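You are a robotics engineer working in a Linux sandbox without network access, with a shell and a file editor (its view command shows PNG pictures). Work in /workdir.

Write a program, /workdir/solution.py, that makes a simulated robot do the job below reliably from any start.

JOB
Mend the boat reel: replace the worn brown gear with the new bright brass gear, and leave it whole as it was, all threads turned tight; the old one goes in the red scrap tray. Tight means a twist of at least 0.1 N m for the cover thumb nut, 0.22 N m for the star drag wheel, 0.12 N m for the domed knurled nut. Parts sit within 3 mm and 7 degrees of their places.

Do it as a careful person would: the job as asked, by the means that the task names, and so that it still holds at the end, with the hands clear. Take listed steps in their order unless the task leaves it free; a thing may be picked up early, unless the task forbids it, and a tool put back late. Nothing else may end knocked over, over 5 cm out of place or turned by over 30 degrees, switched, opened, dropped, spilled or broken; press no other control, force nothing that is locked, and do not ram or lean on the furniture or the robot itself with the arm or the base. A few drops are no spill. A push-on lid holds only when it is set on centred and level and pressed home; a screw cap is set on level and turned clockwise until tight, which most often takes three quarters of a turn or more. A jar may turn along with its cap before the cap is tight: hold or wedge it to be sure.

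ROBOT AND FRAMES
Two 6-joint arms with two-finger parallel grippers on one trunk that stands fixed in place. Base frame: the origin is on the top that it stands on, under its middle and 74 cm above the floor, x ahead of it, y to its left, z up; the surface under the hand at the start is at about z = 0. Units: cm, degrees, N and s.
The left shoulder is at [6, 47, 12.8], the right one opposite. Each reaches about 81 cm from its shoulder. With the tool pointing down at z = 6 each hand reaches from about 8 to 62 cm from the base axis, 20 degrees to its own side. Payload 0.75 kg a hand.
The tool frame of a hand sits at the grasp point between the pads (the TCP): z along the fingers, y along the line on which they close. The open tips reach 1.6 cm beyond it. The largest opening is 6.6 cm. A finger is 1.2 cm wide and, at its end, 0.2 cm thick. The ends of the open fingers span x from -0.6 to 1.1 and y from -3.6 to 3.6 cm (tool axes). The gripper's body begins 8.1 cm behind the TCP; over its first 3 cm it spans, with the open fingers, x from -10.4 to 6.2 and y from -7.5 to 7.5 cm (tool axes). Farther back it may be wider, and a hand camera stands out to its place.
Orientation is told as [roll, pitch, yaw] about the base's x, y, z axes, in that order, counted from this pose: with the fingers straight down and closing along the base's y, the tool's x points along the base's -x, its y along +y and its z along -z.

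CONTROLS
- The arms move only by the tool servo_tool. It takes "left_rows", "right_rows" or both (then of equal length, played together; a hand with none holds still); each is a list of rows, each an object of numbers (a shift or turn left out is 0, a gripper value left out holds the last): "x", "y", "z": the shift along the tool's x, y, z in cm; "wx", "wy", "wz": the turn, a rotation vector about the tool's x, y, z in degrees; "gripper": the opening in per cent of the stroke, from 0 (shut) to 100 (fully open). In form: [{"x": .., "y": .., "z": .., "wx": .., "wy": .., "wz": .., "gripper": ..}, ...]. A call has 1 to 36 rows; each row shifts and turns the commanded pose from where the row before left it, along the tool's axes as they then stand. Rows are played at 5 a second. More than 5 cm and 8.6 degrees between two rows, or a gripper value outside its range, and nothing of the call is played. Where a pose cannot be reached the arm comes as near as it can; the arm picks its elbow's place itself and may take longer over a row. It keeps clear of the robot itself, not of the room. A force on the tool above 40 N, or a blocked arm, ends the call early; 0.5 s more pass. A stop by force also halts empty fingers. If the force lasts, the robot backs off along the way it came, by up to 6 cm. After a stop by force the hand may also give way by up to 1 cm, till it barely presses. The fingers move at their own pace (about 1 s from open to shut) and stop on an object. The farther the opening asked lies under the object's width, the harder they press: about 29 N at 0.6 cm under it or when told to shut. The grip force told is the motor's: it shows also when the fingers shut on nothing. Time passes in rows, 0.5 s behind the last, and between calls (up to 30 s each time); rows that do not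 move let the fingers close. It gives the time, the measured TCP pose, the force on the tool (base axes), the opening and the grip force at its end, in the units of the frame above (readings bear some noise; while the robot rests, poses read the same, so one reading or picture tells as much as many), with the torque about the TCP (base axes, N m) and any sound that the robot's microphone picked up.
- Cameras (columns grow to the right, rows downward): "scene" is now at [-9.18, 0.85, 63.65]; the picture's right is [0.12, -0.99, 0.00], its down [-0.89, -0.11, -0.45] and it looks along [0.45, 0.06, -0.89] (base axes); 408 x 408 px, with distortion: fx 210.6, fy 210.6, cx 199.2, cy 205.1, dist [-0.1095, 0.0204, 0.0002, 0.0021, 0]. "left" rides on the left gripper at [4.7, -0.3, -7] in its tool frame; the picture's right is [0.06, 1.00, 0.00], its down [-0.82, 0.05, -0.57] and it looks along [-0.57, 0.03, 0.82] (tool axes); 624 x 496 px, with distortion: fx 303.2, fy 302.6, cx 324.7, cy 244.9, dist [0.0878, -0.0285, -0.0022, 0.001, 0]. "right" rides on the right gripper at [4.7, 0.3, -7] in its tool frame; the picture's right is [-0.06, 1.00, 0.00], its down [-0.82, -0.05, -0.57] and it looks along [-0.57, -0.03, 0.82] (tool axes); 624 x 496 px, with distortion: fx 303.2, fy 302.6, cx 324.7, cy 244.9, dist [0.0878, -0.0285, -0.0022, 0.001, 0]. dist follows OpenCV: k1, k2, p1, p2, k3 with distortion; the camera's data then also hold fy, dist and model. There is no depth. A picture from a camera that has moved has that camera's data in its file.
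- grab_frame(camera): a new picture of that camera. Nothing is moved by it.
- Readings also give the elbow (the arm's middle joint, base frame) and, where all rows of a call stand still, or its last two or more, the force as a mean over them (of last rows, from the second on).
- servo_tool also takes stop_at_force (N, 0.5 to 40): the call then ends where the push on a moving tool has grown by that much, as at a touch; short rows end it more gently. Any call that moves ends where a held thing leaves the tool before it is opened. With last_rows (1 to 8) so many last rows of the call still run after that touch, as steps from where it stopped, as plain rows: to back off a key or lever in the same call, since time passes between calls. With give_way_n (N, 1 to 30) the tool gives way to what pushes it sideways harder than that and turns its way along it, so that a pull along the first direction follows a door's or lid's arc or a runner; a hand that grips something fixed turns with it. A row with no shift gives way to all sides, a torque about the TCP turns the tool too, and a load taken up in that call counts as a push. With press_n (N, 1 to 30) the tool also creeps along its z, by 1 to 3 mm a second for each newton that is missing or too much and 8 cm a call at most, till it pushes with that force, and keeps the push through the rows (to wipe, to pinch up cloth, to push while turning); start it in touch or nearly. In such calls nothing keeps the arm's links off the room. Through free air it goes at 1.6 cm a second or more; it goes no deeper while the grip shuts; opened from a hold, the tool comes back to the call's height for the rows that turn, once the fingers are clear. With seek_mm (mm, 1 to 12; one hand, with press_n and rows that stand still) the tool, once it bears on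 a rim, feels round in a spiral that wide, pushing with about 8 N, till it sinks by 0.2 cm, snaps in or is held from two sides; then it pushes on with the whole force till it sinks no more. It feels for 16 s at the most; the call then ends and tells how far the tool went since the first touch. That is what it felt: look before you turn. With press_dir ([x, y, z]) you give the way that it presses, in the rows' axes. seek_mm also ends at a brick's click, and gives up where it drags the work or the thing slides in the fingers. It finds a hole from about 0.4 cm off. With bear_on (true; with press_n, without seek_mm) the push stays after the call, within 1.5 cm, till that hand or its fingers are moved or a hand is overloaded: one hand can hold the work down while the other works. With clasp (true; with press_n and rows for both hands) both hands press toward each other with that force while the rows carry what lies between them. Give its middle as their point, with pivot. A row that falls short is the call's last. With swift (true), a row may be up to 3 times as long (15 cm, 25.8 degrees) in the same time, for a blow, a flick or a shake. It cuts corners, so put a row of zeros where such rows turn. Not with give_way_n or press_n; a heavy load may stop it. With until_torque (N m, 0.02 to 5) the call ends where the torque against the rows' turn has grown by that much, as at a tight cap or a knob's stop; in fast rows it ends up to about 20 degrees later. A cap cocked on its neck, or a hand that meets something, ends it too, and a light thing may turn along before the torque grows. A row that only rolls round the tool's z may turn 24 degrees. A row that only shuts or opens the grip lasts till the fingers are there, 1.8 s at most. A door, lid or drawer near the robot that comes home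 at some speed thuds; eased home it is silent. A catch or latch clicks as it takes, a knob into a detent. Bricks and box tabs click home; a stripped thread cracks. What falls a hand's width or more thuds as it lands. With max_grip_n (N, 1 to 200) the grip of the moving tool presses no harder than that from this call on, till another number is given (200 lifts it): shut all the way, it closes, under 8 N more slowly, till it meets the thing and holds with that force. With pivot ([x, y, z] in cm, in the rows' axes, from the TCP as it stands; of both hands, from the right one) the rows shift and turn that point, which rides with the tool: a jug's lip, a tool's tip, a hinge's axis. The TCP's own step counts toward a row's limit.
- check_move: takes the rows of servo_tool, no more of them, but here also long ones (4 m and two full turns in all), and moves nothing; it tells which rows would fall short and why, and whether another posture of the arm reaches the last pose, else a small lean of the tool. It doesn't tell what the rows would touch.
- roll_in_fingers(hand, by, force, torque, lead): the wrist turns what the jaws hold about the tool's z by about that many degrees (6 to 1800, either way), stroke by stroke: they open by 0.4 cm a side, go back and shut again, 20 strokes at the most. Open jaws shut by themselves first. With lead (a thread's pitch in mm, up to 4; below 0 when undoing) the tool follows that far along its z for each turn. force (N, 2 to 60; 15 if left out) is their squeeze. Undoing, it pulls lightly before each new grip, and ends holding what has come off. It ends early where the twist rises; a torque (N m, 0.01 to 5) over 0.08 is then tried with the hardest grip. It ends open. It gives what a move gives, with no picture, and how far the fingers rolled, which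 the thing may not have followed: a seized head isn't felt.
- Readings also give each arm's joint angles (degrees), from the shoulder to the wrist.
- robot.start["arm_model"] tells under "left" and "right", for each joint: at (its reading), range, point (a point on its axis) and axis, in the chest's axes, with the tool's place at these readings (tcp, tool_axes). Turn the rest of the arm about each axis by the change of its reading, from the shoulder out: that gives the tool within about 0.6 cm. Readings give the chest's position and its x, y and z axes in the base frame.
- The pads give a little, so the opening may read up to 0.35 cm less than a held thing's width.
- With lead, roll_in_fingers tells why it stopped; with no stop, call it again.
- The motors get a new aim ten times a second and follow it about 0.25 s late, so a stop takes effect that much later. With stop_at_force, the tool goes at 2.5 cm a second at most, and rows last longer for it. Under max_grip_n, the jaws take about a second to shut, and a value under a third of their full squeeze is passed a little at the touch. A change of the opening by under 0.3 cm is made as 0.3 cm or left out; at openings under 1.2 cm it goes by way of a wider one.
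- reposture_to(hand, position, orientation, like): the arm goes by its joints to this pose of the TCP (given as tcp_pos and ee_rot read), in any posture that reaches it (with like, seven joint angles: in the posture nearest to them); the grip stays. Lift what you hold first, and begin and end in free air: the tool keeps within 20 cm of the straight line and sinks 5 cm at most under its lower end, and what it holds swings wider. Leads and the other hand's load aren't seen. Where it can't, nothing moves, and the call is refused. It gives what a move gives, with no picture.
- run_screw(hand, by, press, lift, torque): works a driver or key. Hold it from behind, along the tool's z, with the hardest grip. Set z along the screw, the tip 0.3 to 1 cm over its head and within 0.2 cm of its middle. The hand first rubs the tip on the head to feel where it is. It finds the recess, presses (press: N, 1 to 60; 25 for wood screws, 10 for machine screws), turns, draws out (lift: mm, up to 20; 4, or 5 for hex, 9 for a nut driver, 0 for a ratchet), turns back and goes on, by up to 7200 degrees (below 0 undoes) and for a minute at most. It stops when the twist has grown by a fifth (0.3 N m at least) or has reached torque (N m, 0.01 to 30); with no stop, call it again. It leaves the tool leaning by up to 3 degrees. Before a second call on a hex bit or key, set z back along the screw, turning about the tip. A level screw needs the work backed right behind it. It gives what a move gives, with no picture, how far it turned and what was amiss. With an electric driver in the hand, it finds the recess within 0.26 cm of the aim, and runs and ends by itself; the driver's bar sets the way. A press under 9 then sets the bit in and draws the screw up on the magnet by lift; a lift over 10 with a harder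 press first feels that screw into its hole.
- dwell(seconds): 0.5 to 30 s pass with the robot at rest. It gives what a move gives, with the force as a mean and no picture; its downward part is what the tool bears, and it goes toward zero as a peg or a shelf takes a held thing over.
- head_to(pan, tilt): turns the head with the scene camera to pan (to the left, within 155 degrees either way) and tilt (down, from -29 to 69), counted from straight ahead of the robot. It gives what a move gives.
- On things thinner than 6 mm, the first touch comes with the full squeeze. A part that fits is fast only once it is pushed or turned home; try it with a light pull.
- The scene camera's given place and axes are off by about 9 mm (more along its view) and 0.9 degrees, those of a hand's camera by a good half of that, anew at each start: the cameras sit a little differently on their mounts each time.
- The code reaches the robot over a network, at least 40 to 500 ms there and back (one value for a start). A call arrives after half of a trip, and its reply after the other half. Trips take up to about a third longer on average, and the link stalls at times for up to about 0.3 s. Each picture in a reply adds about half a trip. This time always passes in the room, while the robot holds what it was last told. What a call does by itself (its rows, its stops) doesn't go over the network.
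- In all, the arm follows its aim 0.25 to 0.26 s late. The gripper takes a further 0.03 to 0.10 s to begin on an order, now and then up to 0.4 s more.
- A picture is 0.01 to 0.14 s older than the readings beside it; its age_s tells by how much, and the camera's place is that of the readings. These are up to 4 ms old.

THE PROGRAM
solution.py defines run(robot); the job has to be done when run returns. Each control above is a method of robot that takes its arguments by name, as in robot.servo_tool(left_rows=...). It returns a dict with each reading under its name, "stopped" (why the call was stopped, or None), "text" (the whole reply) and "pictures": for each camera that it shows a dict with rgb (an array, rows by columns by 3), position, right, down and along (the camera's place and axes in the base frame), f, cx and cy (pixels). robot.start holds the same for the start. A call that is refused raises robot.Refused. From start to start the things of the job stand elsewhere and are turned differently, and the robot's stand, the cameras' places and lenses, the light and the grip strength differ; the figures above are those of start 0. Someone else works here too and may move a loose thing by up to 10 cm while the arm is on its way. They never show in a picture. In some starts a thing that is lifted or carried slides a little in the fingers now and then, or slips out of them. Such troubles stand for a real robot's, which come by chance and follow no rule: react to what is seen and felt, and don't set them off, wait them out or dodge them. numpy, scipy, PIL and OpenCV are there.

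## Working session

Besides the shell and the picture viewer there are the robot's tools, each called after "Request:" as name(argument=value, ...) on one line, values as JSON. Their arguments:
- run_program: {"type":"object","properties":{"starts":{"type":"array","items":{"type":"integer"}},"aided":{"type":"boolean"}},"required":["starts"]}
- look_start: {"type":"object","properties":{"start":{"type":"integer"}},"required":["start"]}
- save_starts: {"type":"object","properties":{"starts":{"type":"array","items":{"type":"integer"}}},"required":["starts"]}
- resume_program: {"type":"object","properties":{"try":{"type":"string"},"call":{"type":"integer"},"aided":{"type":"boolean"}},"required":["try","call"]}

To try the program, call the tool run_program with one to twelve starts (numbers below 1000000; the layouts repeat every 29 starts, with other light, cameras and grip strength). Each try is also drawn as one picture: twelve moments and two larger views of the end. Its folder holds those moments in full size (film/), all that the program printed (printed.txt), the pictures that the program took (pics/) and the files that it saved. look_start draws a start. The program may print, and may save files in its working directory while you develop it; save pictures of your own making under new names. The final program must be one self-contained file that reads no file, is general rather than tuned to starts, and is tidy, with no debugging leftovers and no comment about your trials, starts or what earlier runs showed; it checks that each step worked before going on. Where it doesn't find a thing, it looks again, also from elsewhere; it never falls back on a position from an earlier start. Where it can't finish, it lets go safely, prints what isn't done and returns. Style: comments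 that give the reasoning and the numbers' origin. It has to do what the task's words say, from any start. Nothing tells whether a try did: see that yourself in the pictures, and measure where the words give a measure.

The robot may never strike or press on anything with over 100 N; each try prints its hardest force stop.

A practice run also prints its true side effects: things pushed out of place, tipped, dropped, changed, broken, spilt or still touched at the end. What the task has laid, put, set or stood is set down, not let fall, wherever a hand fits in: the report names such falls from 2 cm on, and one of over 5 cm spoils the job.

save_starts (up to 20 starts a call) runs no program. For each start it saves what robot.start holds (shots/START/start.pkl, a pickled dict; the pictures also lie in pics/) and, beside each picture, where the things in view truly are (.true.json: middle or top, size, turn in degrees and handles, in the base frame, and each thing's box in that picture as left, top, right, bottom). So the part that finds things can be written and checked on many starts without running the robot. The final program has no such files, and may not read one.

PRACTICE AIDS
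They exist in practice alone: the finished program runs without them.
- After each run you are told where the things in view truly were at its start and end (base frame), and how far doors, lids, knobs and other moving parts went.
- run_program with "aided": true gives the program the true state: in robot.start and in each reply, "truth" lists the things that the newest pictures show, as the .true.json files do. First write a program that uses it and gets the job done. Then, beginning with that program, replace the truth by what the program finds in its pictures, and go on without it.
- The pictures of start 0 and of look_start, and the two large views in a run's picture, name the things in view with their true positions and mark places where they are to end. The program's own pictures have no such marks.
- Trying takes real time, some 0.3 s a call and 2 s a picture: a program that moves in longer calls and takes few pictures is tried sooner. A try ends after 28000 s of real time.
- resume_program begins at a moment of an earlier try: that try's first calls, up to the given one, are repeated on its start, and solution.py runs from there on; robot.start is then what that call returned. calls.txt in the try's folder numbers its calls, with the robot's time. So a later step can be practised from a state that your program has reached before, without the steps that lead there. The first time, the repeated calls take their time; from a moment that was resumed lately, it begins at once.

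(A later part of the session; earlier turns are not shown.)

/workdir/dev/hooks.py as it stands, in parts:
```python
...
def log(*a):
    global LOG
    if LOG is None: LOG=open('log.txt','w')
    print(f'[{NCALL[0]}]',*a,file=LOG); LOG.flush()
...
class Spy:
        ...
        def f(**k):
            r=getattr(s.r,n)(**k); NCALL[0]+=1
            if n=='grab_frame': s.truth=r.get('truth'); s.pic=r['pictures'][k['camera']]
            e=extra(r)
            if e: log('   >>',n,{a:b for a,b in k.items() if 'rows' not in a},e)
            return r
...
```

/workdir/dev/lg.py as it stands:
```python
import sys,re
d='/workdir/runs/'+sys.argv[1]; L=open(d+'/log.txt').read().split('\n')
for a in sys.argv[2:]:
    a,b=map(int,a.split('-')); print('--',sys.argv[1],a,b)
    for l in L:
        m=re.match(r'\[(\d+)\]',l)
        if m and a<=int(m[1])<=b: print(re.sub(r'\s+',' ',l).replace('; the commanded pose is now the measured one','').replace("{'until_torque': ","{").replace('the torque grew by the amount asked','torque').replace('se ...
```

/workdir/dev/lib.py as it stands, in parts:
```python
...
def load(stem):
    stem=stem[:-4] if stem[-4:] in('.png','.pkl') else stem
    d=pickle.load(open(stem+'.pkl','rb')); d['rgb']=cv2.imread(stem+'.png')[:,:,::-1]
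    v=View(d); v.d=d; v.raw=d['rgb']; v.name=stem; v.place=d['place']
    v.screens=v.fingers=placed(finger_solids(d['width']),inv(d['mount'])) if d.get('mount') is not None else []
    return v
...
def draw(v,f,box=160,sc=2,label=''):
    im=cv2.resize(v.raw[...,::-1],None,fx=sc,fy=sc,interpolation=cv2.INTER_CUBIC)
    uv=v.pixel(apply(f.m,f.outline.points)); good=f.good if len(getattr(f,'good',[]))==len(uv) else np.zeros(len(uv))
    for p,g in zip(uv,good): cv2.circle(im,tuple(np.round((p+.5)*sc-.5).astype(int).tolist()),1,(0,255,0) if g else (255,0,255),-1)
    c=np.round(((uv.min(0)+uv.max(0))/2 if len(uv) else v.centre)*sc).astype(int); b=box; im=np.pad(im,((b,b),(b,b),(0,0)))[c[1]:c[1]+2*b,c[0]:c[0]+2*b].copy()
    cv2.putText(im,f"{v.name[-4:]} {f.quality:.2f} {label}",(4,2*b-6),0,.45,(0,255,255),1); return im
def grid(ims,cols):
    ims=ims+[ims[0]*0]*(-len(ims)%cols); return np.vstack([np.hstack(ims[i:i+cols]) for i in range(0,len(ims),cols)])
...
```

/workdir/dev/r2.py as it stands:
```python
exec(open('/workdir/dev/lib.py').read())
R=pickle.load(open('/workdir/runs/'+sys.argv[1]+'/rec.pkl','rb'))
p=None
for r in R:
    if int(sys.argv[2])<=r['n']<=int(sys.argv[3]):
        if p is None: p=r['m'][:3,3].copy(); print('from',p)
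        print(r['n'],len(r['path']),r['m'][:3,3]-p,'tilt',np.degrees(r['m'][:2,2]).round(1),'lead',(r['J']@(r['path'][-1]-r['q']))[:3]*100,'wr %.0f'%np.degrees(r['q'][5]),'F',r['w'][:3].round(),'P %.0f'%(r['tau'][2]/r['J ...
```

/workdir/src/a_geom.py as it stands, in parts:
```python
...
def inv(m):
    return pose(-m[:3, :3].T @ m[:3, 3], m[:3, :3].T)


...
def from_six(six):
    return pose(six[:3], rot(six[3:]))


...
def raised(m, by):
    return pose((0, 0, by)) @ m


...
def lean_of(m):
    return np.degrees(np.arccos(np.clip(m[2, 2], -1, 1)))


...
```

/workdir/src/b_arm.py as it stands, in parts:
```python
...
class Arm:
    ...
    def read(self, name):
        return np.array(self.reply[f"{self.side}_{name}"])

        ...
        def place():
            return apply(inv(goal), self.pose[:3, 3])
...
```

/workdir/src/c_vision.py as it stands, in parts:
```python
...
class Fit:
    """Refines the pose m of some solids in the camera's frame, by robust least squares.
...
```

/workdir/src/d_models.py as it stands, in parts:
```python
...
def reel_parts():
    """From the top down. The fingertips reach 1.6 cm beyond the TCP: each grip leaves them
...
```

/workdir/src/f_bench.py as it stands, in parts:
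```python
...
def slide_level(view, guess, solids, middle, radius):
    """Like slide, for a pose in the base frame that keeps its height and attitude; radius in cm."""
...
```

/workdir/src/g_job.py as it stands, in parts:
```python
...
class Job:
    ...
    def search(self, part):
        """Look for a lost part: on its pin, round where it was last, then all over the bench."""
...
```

```bash
cd /workdir && ls runs/031_start28/film | head -20; python3 dev/lg.py 031_start28 1240-1330 | cut -c1-170 | head -30
```

```text
00_0s.png
01_44s.png
02_95s.png
03_174s.png
04_276s.png
05_434s.png
06_630s.png
07_722s.png
08_889s.png
09_1155s.png
10_1421s.png
11_1725s.png
-- 031_start28 1240 1330
[1241] onbench p1241 domed nut 0.86 [ 11.43 9.05 0.15 -0.03 0.13 -15.52] TRUE [12.0, 9.0, 0.8] y144 t180
[1243] >> {} stopped in row 6 (left hand): the arm was blocked (hand on something outside)
[1244] >> {} stopped in row 3 (left hand): the arm was blocked (hand on something outside)
[1244] TROUBLE the fingers do not get down round the domed nut
[1249] onbench p1249 domed nut 0.81 [ 11.38 8.99 0.19 0.04 0.14 -12.96] TRUE [12.0, 9.0, 0.8] y144 t180
[1251] onbench p1251 domed nut 0.86 [ 11.4 8.95 0.25 0.12 0.08 -19.01] TRUE [12.0, 9.0, 0.8] y144 t180
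[1263] picked domed nut 1.98 [ 0.08 -0.01 -0.17 -0.34 -0.38 -0.06]
[1266] inhand p1266 domed nut 0.96 [ 0.02 0.06 0.1 -0.31 -0.01 -0. ]
[1266] reel p1266 0.68 [-0.05 -0.04 0.05 -0.09 0.23 0.08]
[1269] inhand p1269 domed nut 0.96 [ 0.02 -0.01 0.01 -0.1 -0.29 -0. ]
[1269] reel p1269 0.61 [ 0.02 0. -0.03 -0.06 -0.02 0.12]
[1270] over domed nut [ 0.01 -0. 1.48]
[1276] lowered domed nut [-0.05 -0.05 1.41 -0.74 -0.26 -4.99] [ 2.6 -6.3 6.3] 
[1279] inhand p1279 domed nut 0.88 [ 0. -0.01 0.01 -0.14 -0.24 -0. ]
[1279] reel p1279 0.62 [ 0.01 -0.03 -0.02 0.01 0.11 0.08]
[1286] over domed nut [ 0.05 -0.05 1.44]
[1291] lowered domed nut [ 0.04 -0.03 1.43 -0.78 -0.23 -4.97] [ 6. -17.3 16.7] 
[1296] inhand p1296 domed nut 0.85 [ 0. 0.02 -0.02 -0.03 -0.07 0. ]
[1296] reel p1296 0.62 [-0.02 0.03 -0.01 -0.06 -0.07 -0.01]
[1304] over domed nut [ 0.01 -0.12 1.38]
[1312] lowered domed nut [ 0.11 -0.02 0.55 -0.48 0.01 -4.93] [-1.1 -6.8 20.8] 
[1315] turn domed nut -299 1861 {0.08} Tz 0.05 w 1.75 [-0.2 0.18 1.58] 
[1319] lift domed nut False 1.71 [-11.4 19.3 9.2]
[1320] >> {} heard: thud
[1327] TROUBLE the fingers did not get hold of the domed nut
```

View /workdir/runs/031_start28/film.png

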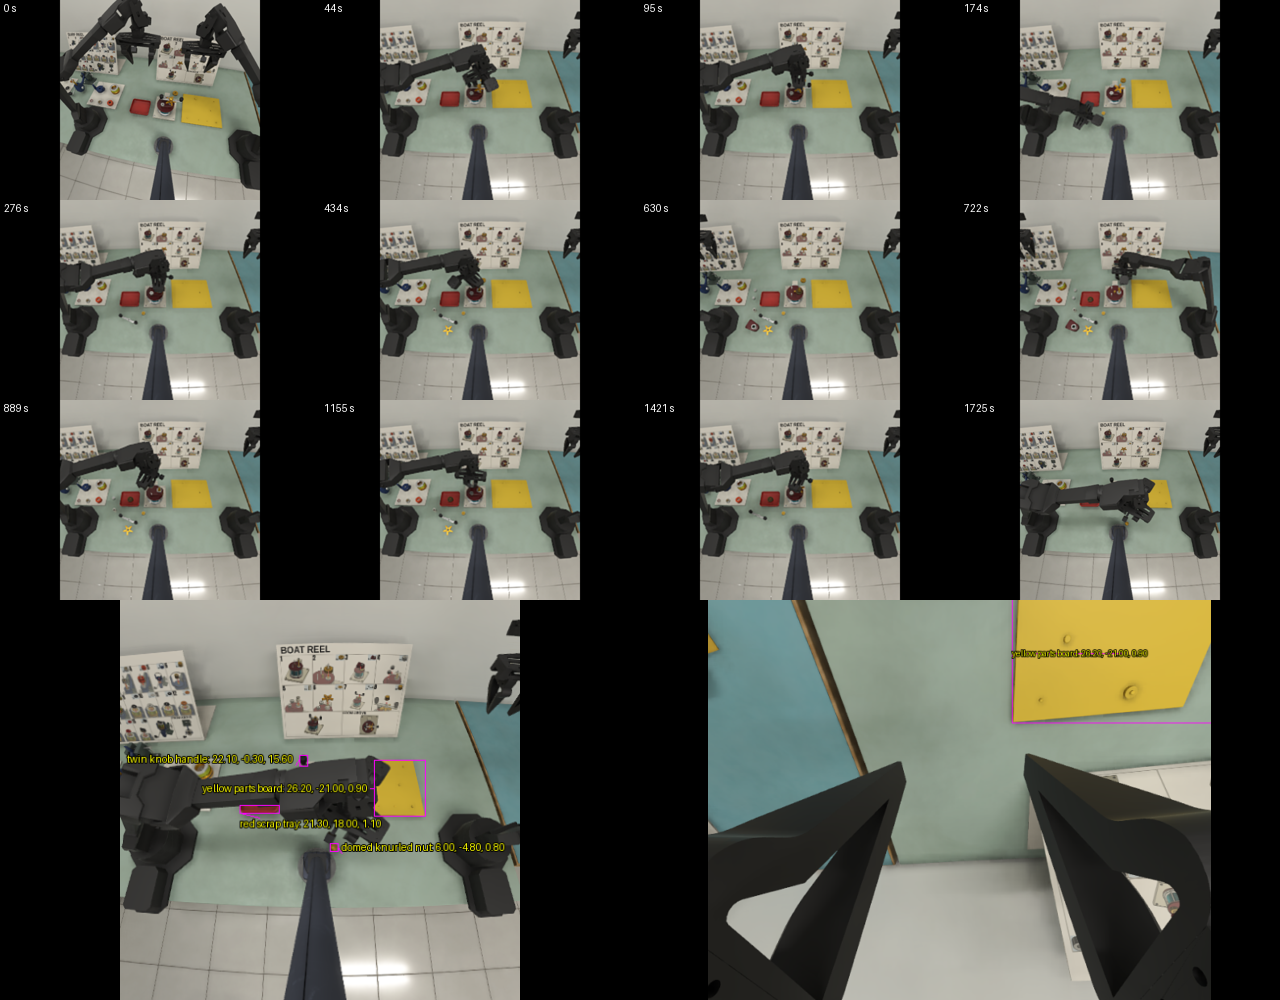

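```bash
cd /workdir && python3 dev/lg.py 031_start4 270-362 | grep -v reel| cut -c1-150; python3 dev/r2.py 031_start4 326 332 | cut -c1-130; python3 dev/lg.py 031_start11 320-368 | grep -v reel| cut -c1-150;  python3 dev/r2.py 031_start11 358 363| cut -c1-130; python3 dev/r2.py 031_start10 285 291| cut -c1-130; python3 dev/r2.py 031_start11 1040 1047| cut -c1-130; python3 dev/r2.py 031_start5 1040 1056| cut -c1-130
```

```text
-- 031_start4 270 362
[272] lift star drag wheel False 2.76 [ 6.4 13. 7. ]
[289] turn star drag wheel 288 2046 {} Tz -0.08 w 4.8 [ 0.18 -0.08 1.94] 
[304] lift star drag wheel False 2.73 [ -5.5 -11.4 -20.8]
[318] turn star drag wheel 288 2334 {} Tz 0.0 w 4.83 [-0.01 -0.07 2.19] 
[331] lift star drag wheel True 2.73 [ -6. -8.6 -28.7]
[332] >> {} stopped in row 1 (right hand): the held thing left the tool
[332] lift star drag wheel False 0.0 [ 0.4 1.8 -0.3]
[332] TROUBLE the star drag wheel does not come off
[336] onpin p0336 star drag wheel 0.83 [ 0.04 -0.03 0.32 0.97 0.9 28.24] TRUE [26.8, -5.5, 13.6] y-134 t0
[339] onpin p0339 star drag wheel 0.83 [ 0.01 -0.02 0.37 0.73 0.22 28.08] TRUE [26.8, -5.5, 13.6] y-134 t0
[351] turn star drag wheel 36 2370 {} Tz -0.03 w 2.88 [-0.29 -0.3 1.91] 
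[354] lift star drag wheel True 2.85 [-0.3 -4. -7.3]
[359] lift star drag wheel True 2.85 [-1.3 -3.8 -7.5]
[359] spot star drag wheel [16. 3. 0.] 1.3
[361] inhand p0361 star drag wheel 0.91 [-0.05 0.03 -0.12 0.35 3.23 -0.31]
[361] ground p0361 147 1.0
from [27.41 -5.47 15.11]
326 1 [0. 0. 0.] tilt [ 0.6 -1. ] lead [-0.08 -0.02  1.68] wr 93 F [ -5. -11. -24.] P -31 w 2.73 
327 1 [-0.    0.01  0.03] tilt [ 0.5 -1. ] lead [-0.01 -0.07  1.83] wr 93 F [ -6. -11. -26.] P -35 w 2.73 
328 1 [-0.02  0.01  0.07] tilt [ 0.2 -1.4] lead [ 0.08 -0.11  1.94] wr 93 F [ -6.  -9. -26.] P -32 w 2.73 
329 1 [-0.02  0.01  0.1 ] tilt [ 0.1 -1.7] lead [ 0.18 -0.16  2.03] wr 93 F [ -7. -11. -28.] P -37 w 2.73 
330 1 [-0.02  0.01  0.11] tilt [ 0.  -1.7] lead [ 0.23 -0.18  2.14] wr 93 F [ -4.  -5. -25.] P -29 w 2.73 
331 1 [-0.02  0.01  0.12] tilt [ 0.  -1.7] lead [ 0.24 -0.19  2.25] wr 93 F [ -6.  -9. -29.] P -35 w 2.73 
332 1 [ 0.3  -0.11  1.36] tilt [ 1.  -1.4] lead [-0.21 -0.06  1.51] wr 93 F [ 0.  2. -0.] P 2 w 0.0  the held thing left the tool;
-- 031_start11 320 368
[324] turn star drag wheel 287 2618 {} Tz -0.02 w 4.84 [ 0.04 -0.05 1.99] 
[336] lift star drag wheel False 2.73 [ -5.7 -6.5 -19.2]
[351] turn star drag wheel 288 2906 {} Tz -0.05 w 4.84 [ 0.1 -0.07 2.02] 
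[362] lift star drag wheel True 2.73 [ -2.8 -1.1 -28.7]
[363] >> {} stopped in row 1 (right hand): the held thing left the tool
[363] lift star drag wheel False 0.51 [-1.6 -1. -4.7]
[363] TROUBLE the star drag wheel does not come off
[368] onpin p0368 star drag wheel 0.86 [ 0.03 -0.03 0.31 1.23 0.86 24.61] TRUE [27.1, -15.5, 13.6] y-66 t0
from [ 27.08 -15.61  15.22]
358 1 [0. 0. 0.] tilt [-4.5  0.4] lead [-0.07  0.06  1.37] wr 93 F [ -4.  -3. -24.] P -27 w 2.77 
359 1 [-0.01 -0.02  0.04] tilt [-3.8  1.1] lead [-0.13 -0.11  1.92] wr 92 F [11. 15. -8.] P 8 w 2.73 
360 1 [-0.01 -0.02  0.04] tilt [-3.7  1.2] lead [0.03 0.01 1.76] wr 92 F [ -0.   2. -18.] P -16 w 2.73 
361 1 [-0.03 -0.02  0.17] tilt [-3.7  1.1] lead [ 0.09 -0.02  1.84] wr 92 F [ -3.  -2. -28.] P -28 w 2.73 
362 1 [-0.05 -0.01  0.22] tilt [-3.9  1.1] lead [ 0.12 -0.04  1.91] wr 92 F [ -3.  -1. -29.] P -29 w 2.73 
363 1 [ 0.04 -0.09  1.38] tilt [-3.6  1.3] lead [-0.01 -0.    1.25] wr 93 F [-2. -1. -5.] P -7 w 0.51  the held thing left the too
from [11.31 23.06  3.  ]
285 1 [0. 0. 0.] tilt [ 3.5 -2.6] lead [-0.2  0.2 -0.3] wr 62 F [ 2. -4.  4.] P 10 w 2.85 
286 1 [-0.27  0.18 -0.63] tilt [ 3.7 -1.1] lead [-0.04  0.01 -0.29] wr 63 F [0. 4. 3.] P -5 w 2.85 
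287 1 [-0.13  0.06 -0.92] tilt [ 3.7 -2.3] lead [-0.01  0.19 -0.17] wr 63 F [-1. -6.  2.] P 12 w 2.85 
288 1 [-0.09  0.15 -1.29] tilt [ 3.7 -3.5] lead [ 0.    0.11 -0.17] wr 63 F [-1. -6.  8.] P 17 w 2.89 
289 1 [-0.12 -0.03 -1.32] tilt [ 3.2 -2.4] lead [ 0.02  0.09 -0.56] wr 62 F [-6. 11. 12.] P -9 w 2.85 
290 1 [-0.04 -0.17 -1.31] tilt [ 3.3 -2.7] lead [ 0.01  0.38 -0.52] wr 62 F [-2.  4. -1.] P -7 w 2.81 the force on the tool passed
291 1 [-0.06 -0.2  -1.29] tilt [ 3.2 -2.7] lead [ 0.02  0.03 -0.02] wr 62 F [-1. -1. -1.] P 1 w 4.37 
from [ 15.18 -26.68   1.68]
1040 1 [0. 0. 0.] tilt [-2.   1.5] lead [-0.4  -0.58 -0.72] wr -25 F [-2.  2. 23.] P 22 w 4.41 
1041 1 [ 0.01 -0.   -0.  ] tilt [-2.   1.6] lead [-0.42 -0.65 -0.77] wr -25 F [-0.  5. 23.] P 30 w 4.41 
1042 1 [ 0.01 -0.01  0.01] tilt [-2.   1.8] lead [-0.46 -0.71 -0.84] wr -25 F [ 0.  6. 26.] P 34 w 4.41 
1043 1 [ 0.02 -0.01  0.02] tilt [-2.  2.] lead [-0.5  -0.78 -0.91] wr -24 F [-1.  6. 30.] P 36 w 4.37 
1044 1 [ 0.02 -0.02  0.01] tilt [-2.  2.] lead [-0.56 -0.83 -0.98] wr -24 F [ 1.  4. 36.] P 39 w 4.37 
1045 1 [ 0.02 -0.02  0.02] tilt [-2.  2.] lead [-0.5  -0.72 -0.92] wr -24 F [-2.  2. 31.] P 31 w 4.37 
1046 3 [ 0.33 -0.34  0.02] tilt [-1.3  1.7] lead [-0.81 -0.39 -0.91] wr -24 F [-1. -2.  9.] P 4 w 2.89  the force on the tool pass
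1047 3 [ 0.32 -0.35  0.02] tilt [-1.4  1.7] lead [ 0.01  0.01 -0.  ] wr -24 F [-0. -2.  6.] P 4 w 2.89 
from [27.25 -0.36 14.72]
1040 1 [0. 0. 0.] tilt [0.8 1.4] lead [-0.18 -0.09  0.18] wr -168 F [ 0. -0. -1.] P -1 w 4.81 
1041 5 [0.32 0.12 0.02] tilt [1.3 1.2] lead [-0.06  0.    1.33] wr -97 F [ 10. -22.   3.] P 18 w 4.81 
1042 1 [0.35 0.09 0.02] tilt [1.2 1.1] lead [-0.13 -0.14  0.97] wr -97 F [ 1. -2. -2.] P -1 w 4.81 
1043 1 [0.36 0.08 0.15] tilt [1.1 1. ] lead [-0.18 -0.14  1.04] wr -96 F [ 5. -9. -0.] P 5 w 4.8 
1044 1 [0.31 0.06 0.47] tilt [1.1 1. ] lead [-0.29 -0.17  1.22] wr -96 F [-1.  7. -7.] P -10 w 4.8 
1045 1 [0.25 0.12 0.87] tilt [1.  1.2] lead [-0.28 -0.22  1.32] wr -96 F [-1.  4. -8.] P -9 w 4.8 
1046 1 [0.29 0.03 1.35] tilt [1.1 0.9] lead [-0.27 -0.14  1.06] wr -96 F [-2.  8. -7.] P -11 w 4.8 
1047 11 [-0.49 -0.45  1.37] tilt [1.6 0.6] lead [-0.34 -0.11  0.75] wr 120 F [  7. -19.   6.] P 16 w 4.8 
1048 1 [-0.48 -0.61  1.11] tilt [1.5 0.2] lead [-0.21  0.07  0.52] wr 120 F [  4. -11.   2.] P 9 w 4.8 
1049 1 [-0.48 -0.56  1.03] tilt [1.3 0.2] lead [-0.14  0.11  0.47] wr 121 F [  7. -18.   5.] P 16 w 4.8 
1050 1 [-0.43 -0.45  0.67] tilt [1.3 0.6] lead [-0.17  0.04  0.43] wr 121 F [  6. -17.   5.] P 15 w 4.8 
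1051 1 [-0.43 -0.44  0.53] tilt [1.5 0.5] lead [-0.32 -0.05  0.17] wr 121 F [  8. -18.  11.] P 22 w 4.77 
1052 1 [-0.44 -0.44  0.51] tilt [1.6 0. ] lead [-0.38 -0.1  -0.01] wr 121 F [  8. -16.  11.] P 21 w 4.79 
1053 1 [-0.47 -0.46  0.51] tilt [ 1.6 -0. ] lead [-0.4  -0.13 -0.21] wr 121 F [ 4. -8.  8.] P 13 w 4.8 
1054 1 [-0.47 -0.47  0.5 ] tilt [ 1.5 -0.1] lead [-0.41 -0.15 -0.4 ] wr 121 F [  6. -13.  13.] P 21 w 4.79 
1055 1 [-0.54 -0.28  0.79] tilt [1.4 0.4] lead [-0.06 -0.13  0.31] wr 121 F [-5. 14. -7.] P -15 w 4.8 
1056 1 [-0.55 -0.27  0.81] tilt [1.4 0.4] lead [-0.05 -0.14  0.29] wr 121 F [-6. 13. -6.] P -14 w 4.8 
```

```bash
cd /workdir && grep -h -E "(onbench|inhand|picked|lowered|onpin).*new gear" runs/031_start{1,4,5,7,10,11,28}/log.txt | sed 's/  */ /g' | cut -c1-140; cat > dev/g3.py <<'E'
exec(open('/workdir/dev/lib.py').read())
import re
part=reel_parts()[-1]; ims=[]
for d in sorted(glob.glob('runs/031_*')):
    L=[l for l in open(d+'/log.txt') if 'onbench' in l and 'new gear' in l]
    if not L: continue
    l=L[-1]; v=load(d+'/'+l.split()[2]); x=np.array(re.search(r'\d \[(.*?)\]',l)[1].split(),float); P=from_six(np.r_[x[:3],np.radians(x[3:])])
    out=[]
    for dz in(-.4,0,.4):
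        m=inv(v.place)@slide_level(v,raised(P,dz),part.solids,part.middle,1)[0]; f=Fit(v,m,part.solids,v.screens,m,np.array([1,1,.5,1.5+lean_of(P)/3,1.5+lean_of(P)/3,15]),(7,5,4,3,2,2)); out.append((f.quality,(v.place@f.m)[2,3],lean_of(v.place@f.m),f))
    print(d,[np.round(o[:3],2) for o in out]); ims.append(draw(v,max(out,key=lambda o:o[0])[3],170,2.4))
cv2.imwrite('m.png',grid(ims,4))
E
python3 dev/g3.py
```

```text
[714] onbench p0714 new gear 0.79 [14.93 -6.18 0.38 -0.22 -0.05 4.65] TRUE [14.5, -5.7, 0.8] y-176 t0
[716] onbench p0716 new gear 0.28 [16.26 -4.25 0.35 -0.21 -0.11 4.57] TRUE [18.1, -0.8, 0.8] y-176 t0
[724] onbench p0724 new gear 0.8 [18.53 -1.2 0.38 -0.01 -0.2 -4.9 ] TRUE [18.1, -0.8, 0.8] y-176 t0
[726] onbench p0726 new gear 0.79 [18.26 -1.14 0.35 -0.02 -0.05 1.16] TRUE [18.1, -0.8, 0.8] y-176 t0
[735] picked new gear 3.66 [-0.12 0.06 -0.14 -0.22 -0.14 -0.01]
[738] inhand p0738 new gear 0.65 [ 0.27 -0.06 -0.18 0.32 0.08 -0.13]
[741] inhand p0741 new gear 0.66 [ 0.03 -0.01 0.04 -0.34 -0.1 -0. ]
[782] lowered new gear [ -0.05 -0.02 0.15 0.99 0.57 -99.9 ] [3.1 6.1 8.4] 
[786] onpin p0786 new gear 0.79 [-0.01 0. 0.11 1.18 -0.48 0. ] TRUE [27.0, -5.3, 9.6] y83 t0
[714] onbench p0714 new gear 0.67 [ 24.88 -22.68 0.7 -9.84 -21.36 -5.44] TRUE [24.8, -22.5, 1.5] y122 t25
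[716] onbench p0716 new gear 0.81 [ 24.94 -22.69 0.89 -9.59 -22.1 -5.13] TRUE [24.8, -22.5, 1.5] y122 t25
[731] picked new gear 3.66 [ 0.19 0.06 -0.17 0.07 0.27 0.01]
[734] inhand p0734 new gear 0.65 [-0.02 -0.04 0.08 0.18 -0.05 0. ]
[767] lowered new gear [ -0.02 0.01 0.14 1.34 -0.19 -25.01] [ 3.7 9.6 10.9] 
[771] onpin p0771 new gear 0.81 [-0. -0.01 0.15 1.14 -0.38 -0. ] TRUE [27.0, -5.3, 9.6] y105 t0
[531] onbench p0531 new gear 0.82 [16.01 11.03 0.38 0.1 0.24 -4.74] TRUE [16.5, 11.0, 0.8] y171 t0
[533] onbench p0533 new gear 0.76 [16.28 11.2 0.35 0.07 0.2 2.58] TRUE [16.5, 11.0, 0.8] y171 t0
[544] picked new gear 3.67 [ 0. -0.12 0.09 0.54 0.29 -0.08]
[547] inhand p0547 new gear 0.72 [ 0.04 0.06 -0.12 0.81 -1.37 -0. ]
[559] lowered new gear [-0.01 0.22 5.64 0.7 -0.29 54.92] [-6.2 13.2 -7.7] 
[565] inhand p0565 new gear 0.71 [-0.01 -0.03 -0.04 -0.1 -0.49 0. ]
[595] lowered new gear [-0.05 0.12 0.58 -0.55 -0.01 54.86] [-8.8 16.9 -5.2] 
[611] inhand p0611 new gear 0.7 [ 0.09 0.15 -0.12 0.59 -0.59 -0. ]
[642] lowered new gear [-0.05 0.15 0.44 -0.47 0.11 55.12] [-7.6 14.1 -5.2] 
[649] inhand p0649 new gear 0.77 [ 0. -0. -0.02 -0.75 0.59 0. ]
[702] lowered new gear [-0.02 0.05 0.24 -0.67 0.09 54.98] [-5.9 12.3 -7.1] 
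[706] onpin p0706 new gear 0.8 [-0.01 0. 0.06 -1.44 -0.06 0.05] TRUE [27.0, -0.3, 9.6] y-143 t0
[595] onbench p0595 new gear 0.71 [ 14.59 -17.26 -0.01 0. -0.03 0.05] TRUE [13.7, -17.4, 1.2] y-92 t16
[597] onbench p0597 new gear 0.73 [ 14.75 -17.38 0.63 -5.5 -16.09 0.59] TRUE [13.7, -17.4, 1.2] y-92 t16
[606] picked new gear 3.65 [-0.06 0.04 -0.02 -0.28 -0.71 -0.25]
[609] inhand p0609 new gear 0.67 [-0.03 -0.05 0.09 3.15 -0.06 -0. ]
[630] lowered new gear [-0.05 0.06 5.12 0.25 0.07 -5.08] [2.4 6.3 8. ] 
[635] inhand p0635 new gear 0.69 [ 0.01 0.01 -0.04 -1.13 0.01 -0. ]
[646] lowered new gear [-0.02 -0.09 5.42 -0.29 0.05 -5.18] [-3.7 -8.5 -7.9] 
[651] inhand p0651 new gear 0.68 [-0.01 -0.02 0. -0.94 0.47 -0. ]
[686] lowered new gear [-0.07 -0.02 0.09 0.71 -0.33 -4.92] [ -8.3 -17.8 -4.6] 
[690] onpin p0690 new gear 0.8 [ 0.01 -0.01 0.11 1.32 0.82 0. ] TRUE [22.0, -0.3, 9.6] y-98 t0
[609] onbench p0609 new gear 0.54 [ 1.48 -16.26 0.39 0.02 -0.05 0. ] TRUE [1.4, -16.2, 1.2] y116 t15
[611] onbench p0611 new gear 0.75 [ 1.64 -16.14 0.68 6.52 -14.57 -0.29] TRUE [1.4, -16.2, 1.2] y116 t15
[620] picked new gear 3.72 [ 0.08 0.01 -0.03 0.09 -0.02 -0.11]
[623] inhand p0623 new gear 0.59 [ 0.08 -0.17 -0.1 -0.85 0.44 -0. ]
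[660] lowered new gear [ -0.1 -0.04 -0.03 1.18 0.14 -50. ] [ 0.9 6.7 12.2] 
[664] onpin p0664 new gear 0.78 [-0. -0.01 0.15 1.37 -0.53 0.01] TRUE [22.0, -0.3, 9.6] y66 t0
[681] onbench p0681 new gear 0.88 [ 4.72 -16.63 0.38 -0.16 0.01 4.68] TRUE [3.7, -16.2, 0.8] y49 t0
[683] onbench p0683 new gear 0.85 [ 4.29 -16.82 0.36 -0.31 -0.23 0.79] TRUE [2.8, -17.0, 0.8] y50 t0
[685] onbench p0685 new gear 0.05 [ 2.74 -18.34 0.36 -0.31 -0.23 0.79] TRUE [-0.9, -20.0, 0.8] y51 t0
[693] onbench p0693 new gear 0.94 [ 0.05 -20.3 0.38 -0.27 -0.2 -3.86] TRUE [-0.9, -20.0, 0.8] y51 t0
[695] onbench p0695 new gear 0.82 [ 0.05 -20.36 0.37 -0.4 -0.29 -7.52] TRUE [-0.9, -20.0, 0.8] y51 t0
[703] picked new gear 3.67 [ 0.05 0.04 0.05 -1.56 -2. 0.05]
[706] inhand p0706 new gear 0.63 [-0. -0.05 -0.12 -0.44 -0.35 -0. ]
[738] lowered new gear [ -0.07 -0.03 0.18 1.18 -0.52 -20.17] [-6.8 2.4 8.4] 
[742] onpin p0742 new gear 0.83 [ 0.01 -0.02 0.07 1.72 -0.27 0.04] TRUE [27.0, -15.3, 9.6] y43 t0
[550] onbench p0550 new gear 0.98 [35.31 -3.29 0.39 0.12 0.1 -1.55] TRUE [36.0, -3.1, 0.8] y-42 t0
[552] onbench p0552 new gear 0.75 [35.31 -3.29 0.36 0.15 0.1 -3.18] TRUE [36.0, -3.1, 0.8] y-42 t0
[562] picked new gear 3.69 [ 0.04 0.07 0.1 1.25 0.89 -0.15]
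[565] inhand p0565 new gear 0.65 [ 0.23 -0.02 -0.04 0.67 -0.02 -0. ]
[568] inhand p0568 new gear 0.63 [ 0.03 0. 0.04 0.13 -0.35 -0. ]
[589] lowered new gear [ -0.03 -0.03 4.06 0.66 0.47 -110.05] [2.7 6.1 9.4] 
[599] inhand p0599 new gear 0.6 [ 0.04 0.02 -0.08 0.56 -6.07 0.01]
[617] lowered new gear [ -0.07 -0.31 5.21 0.44 0.12 -110.09] [ -0.1 -2.6 -10.8] 
[622] inhand p0622 new gear 0.67 [ 0.05 -0. 0.06 -0.06 -0.26 -0. ]
[657] lowered new gear [ -0.11 -0.22 -0.2 0.36 0.49 -110.14] [-0.9 1.5 12.8] 
[661] onpin p0661 new gear 0.79 [-0.01 -0.01 0.16 1.19 -0.8 -0.02] TRUE [22.0, -0.3, 9.6] y-143 t0
runs/031_start1 [array([0.8 , 0.15, 0.09]), array([0.8 , 0.17, 0.09]), array([0.8 , 0.58, 0.07])]
runs/031_start10 [array([ 0.74,  0.58, 15.8 ]), array([ 0.73,  0.69, 15.54]), array([ 0.68,  0.95, 15.52])]
runs/031_start11 [array([0.88, 0.12, 0.57]), array([0.86, 0.2 , 0.6 ]), array([0.81, 0.58, 0.64])]
runs/031_start28 [array([0.75, 0.29, 0.19]), array([0.74, 0.33, 0.05]), array([0.73, 0.61, 0.18])]
runs/031_start4 [array([ 0.76,  0.84, 24.52]), array([ 0.81,  0.92, 24.17]), array([ 0.8 ,  1.12, 23.54])]
runs/031_start5 [array([0.78, 0.12, 0.14]), array([0.78, 0.16, 0.08]), array([0.68, 0.58, 0.03])]
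runs/031_start7 [array([ 0.73,  0.49, 17.07]), array([ 0.74,  0.63, 16.82]), array([ 0.71,  0.89, 16.73])]
```

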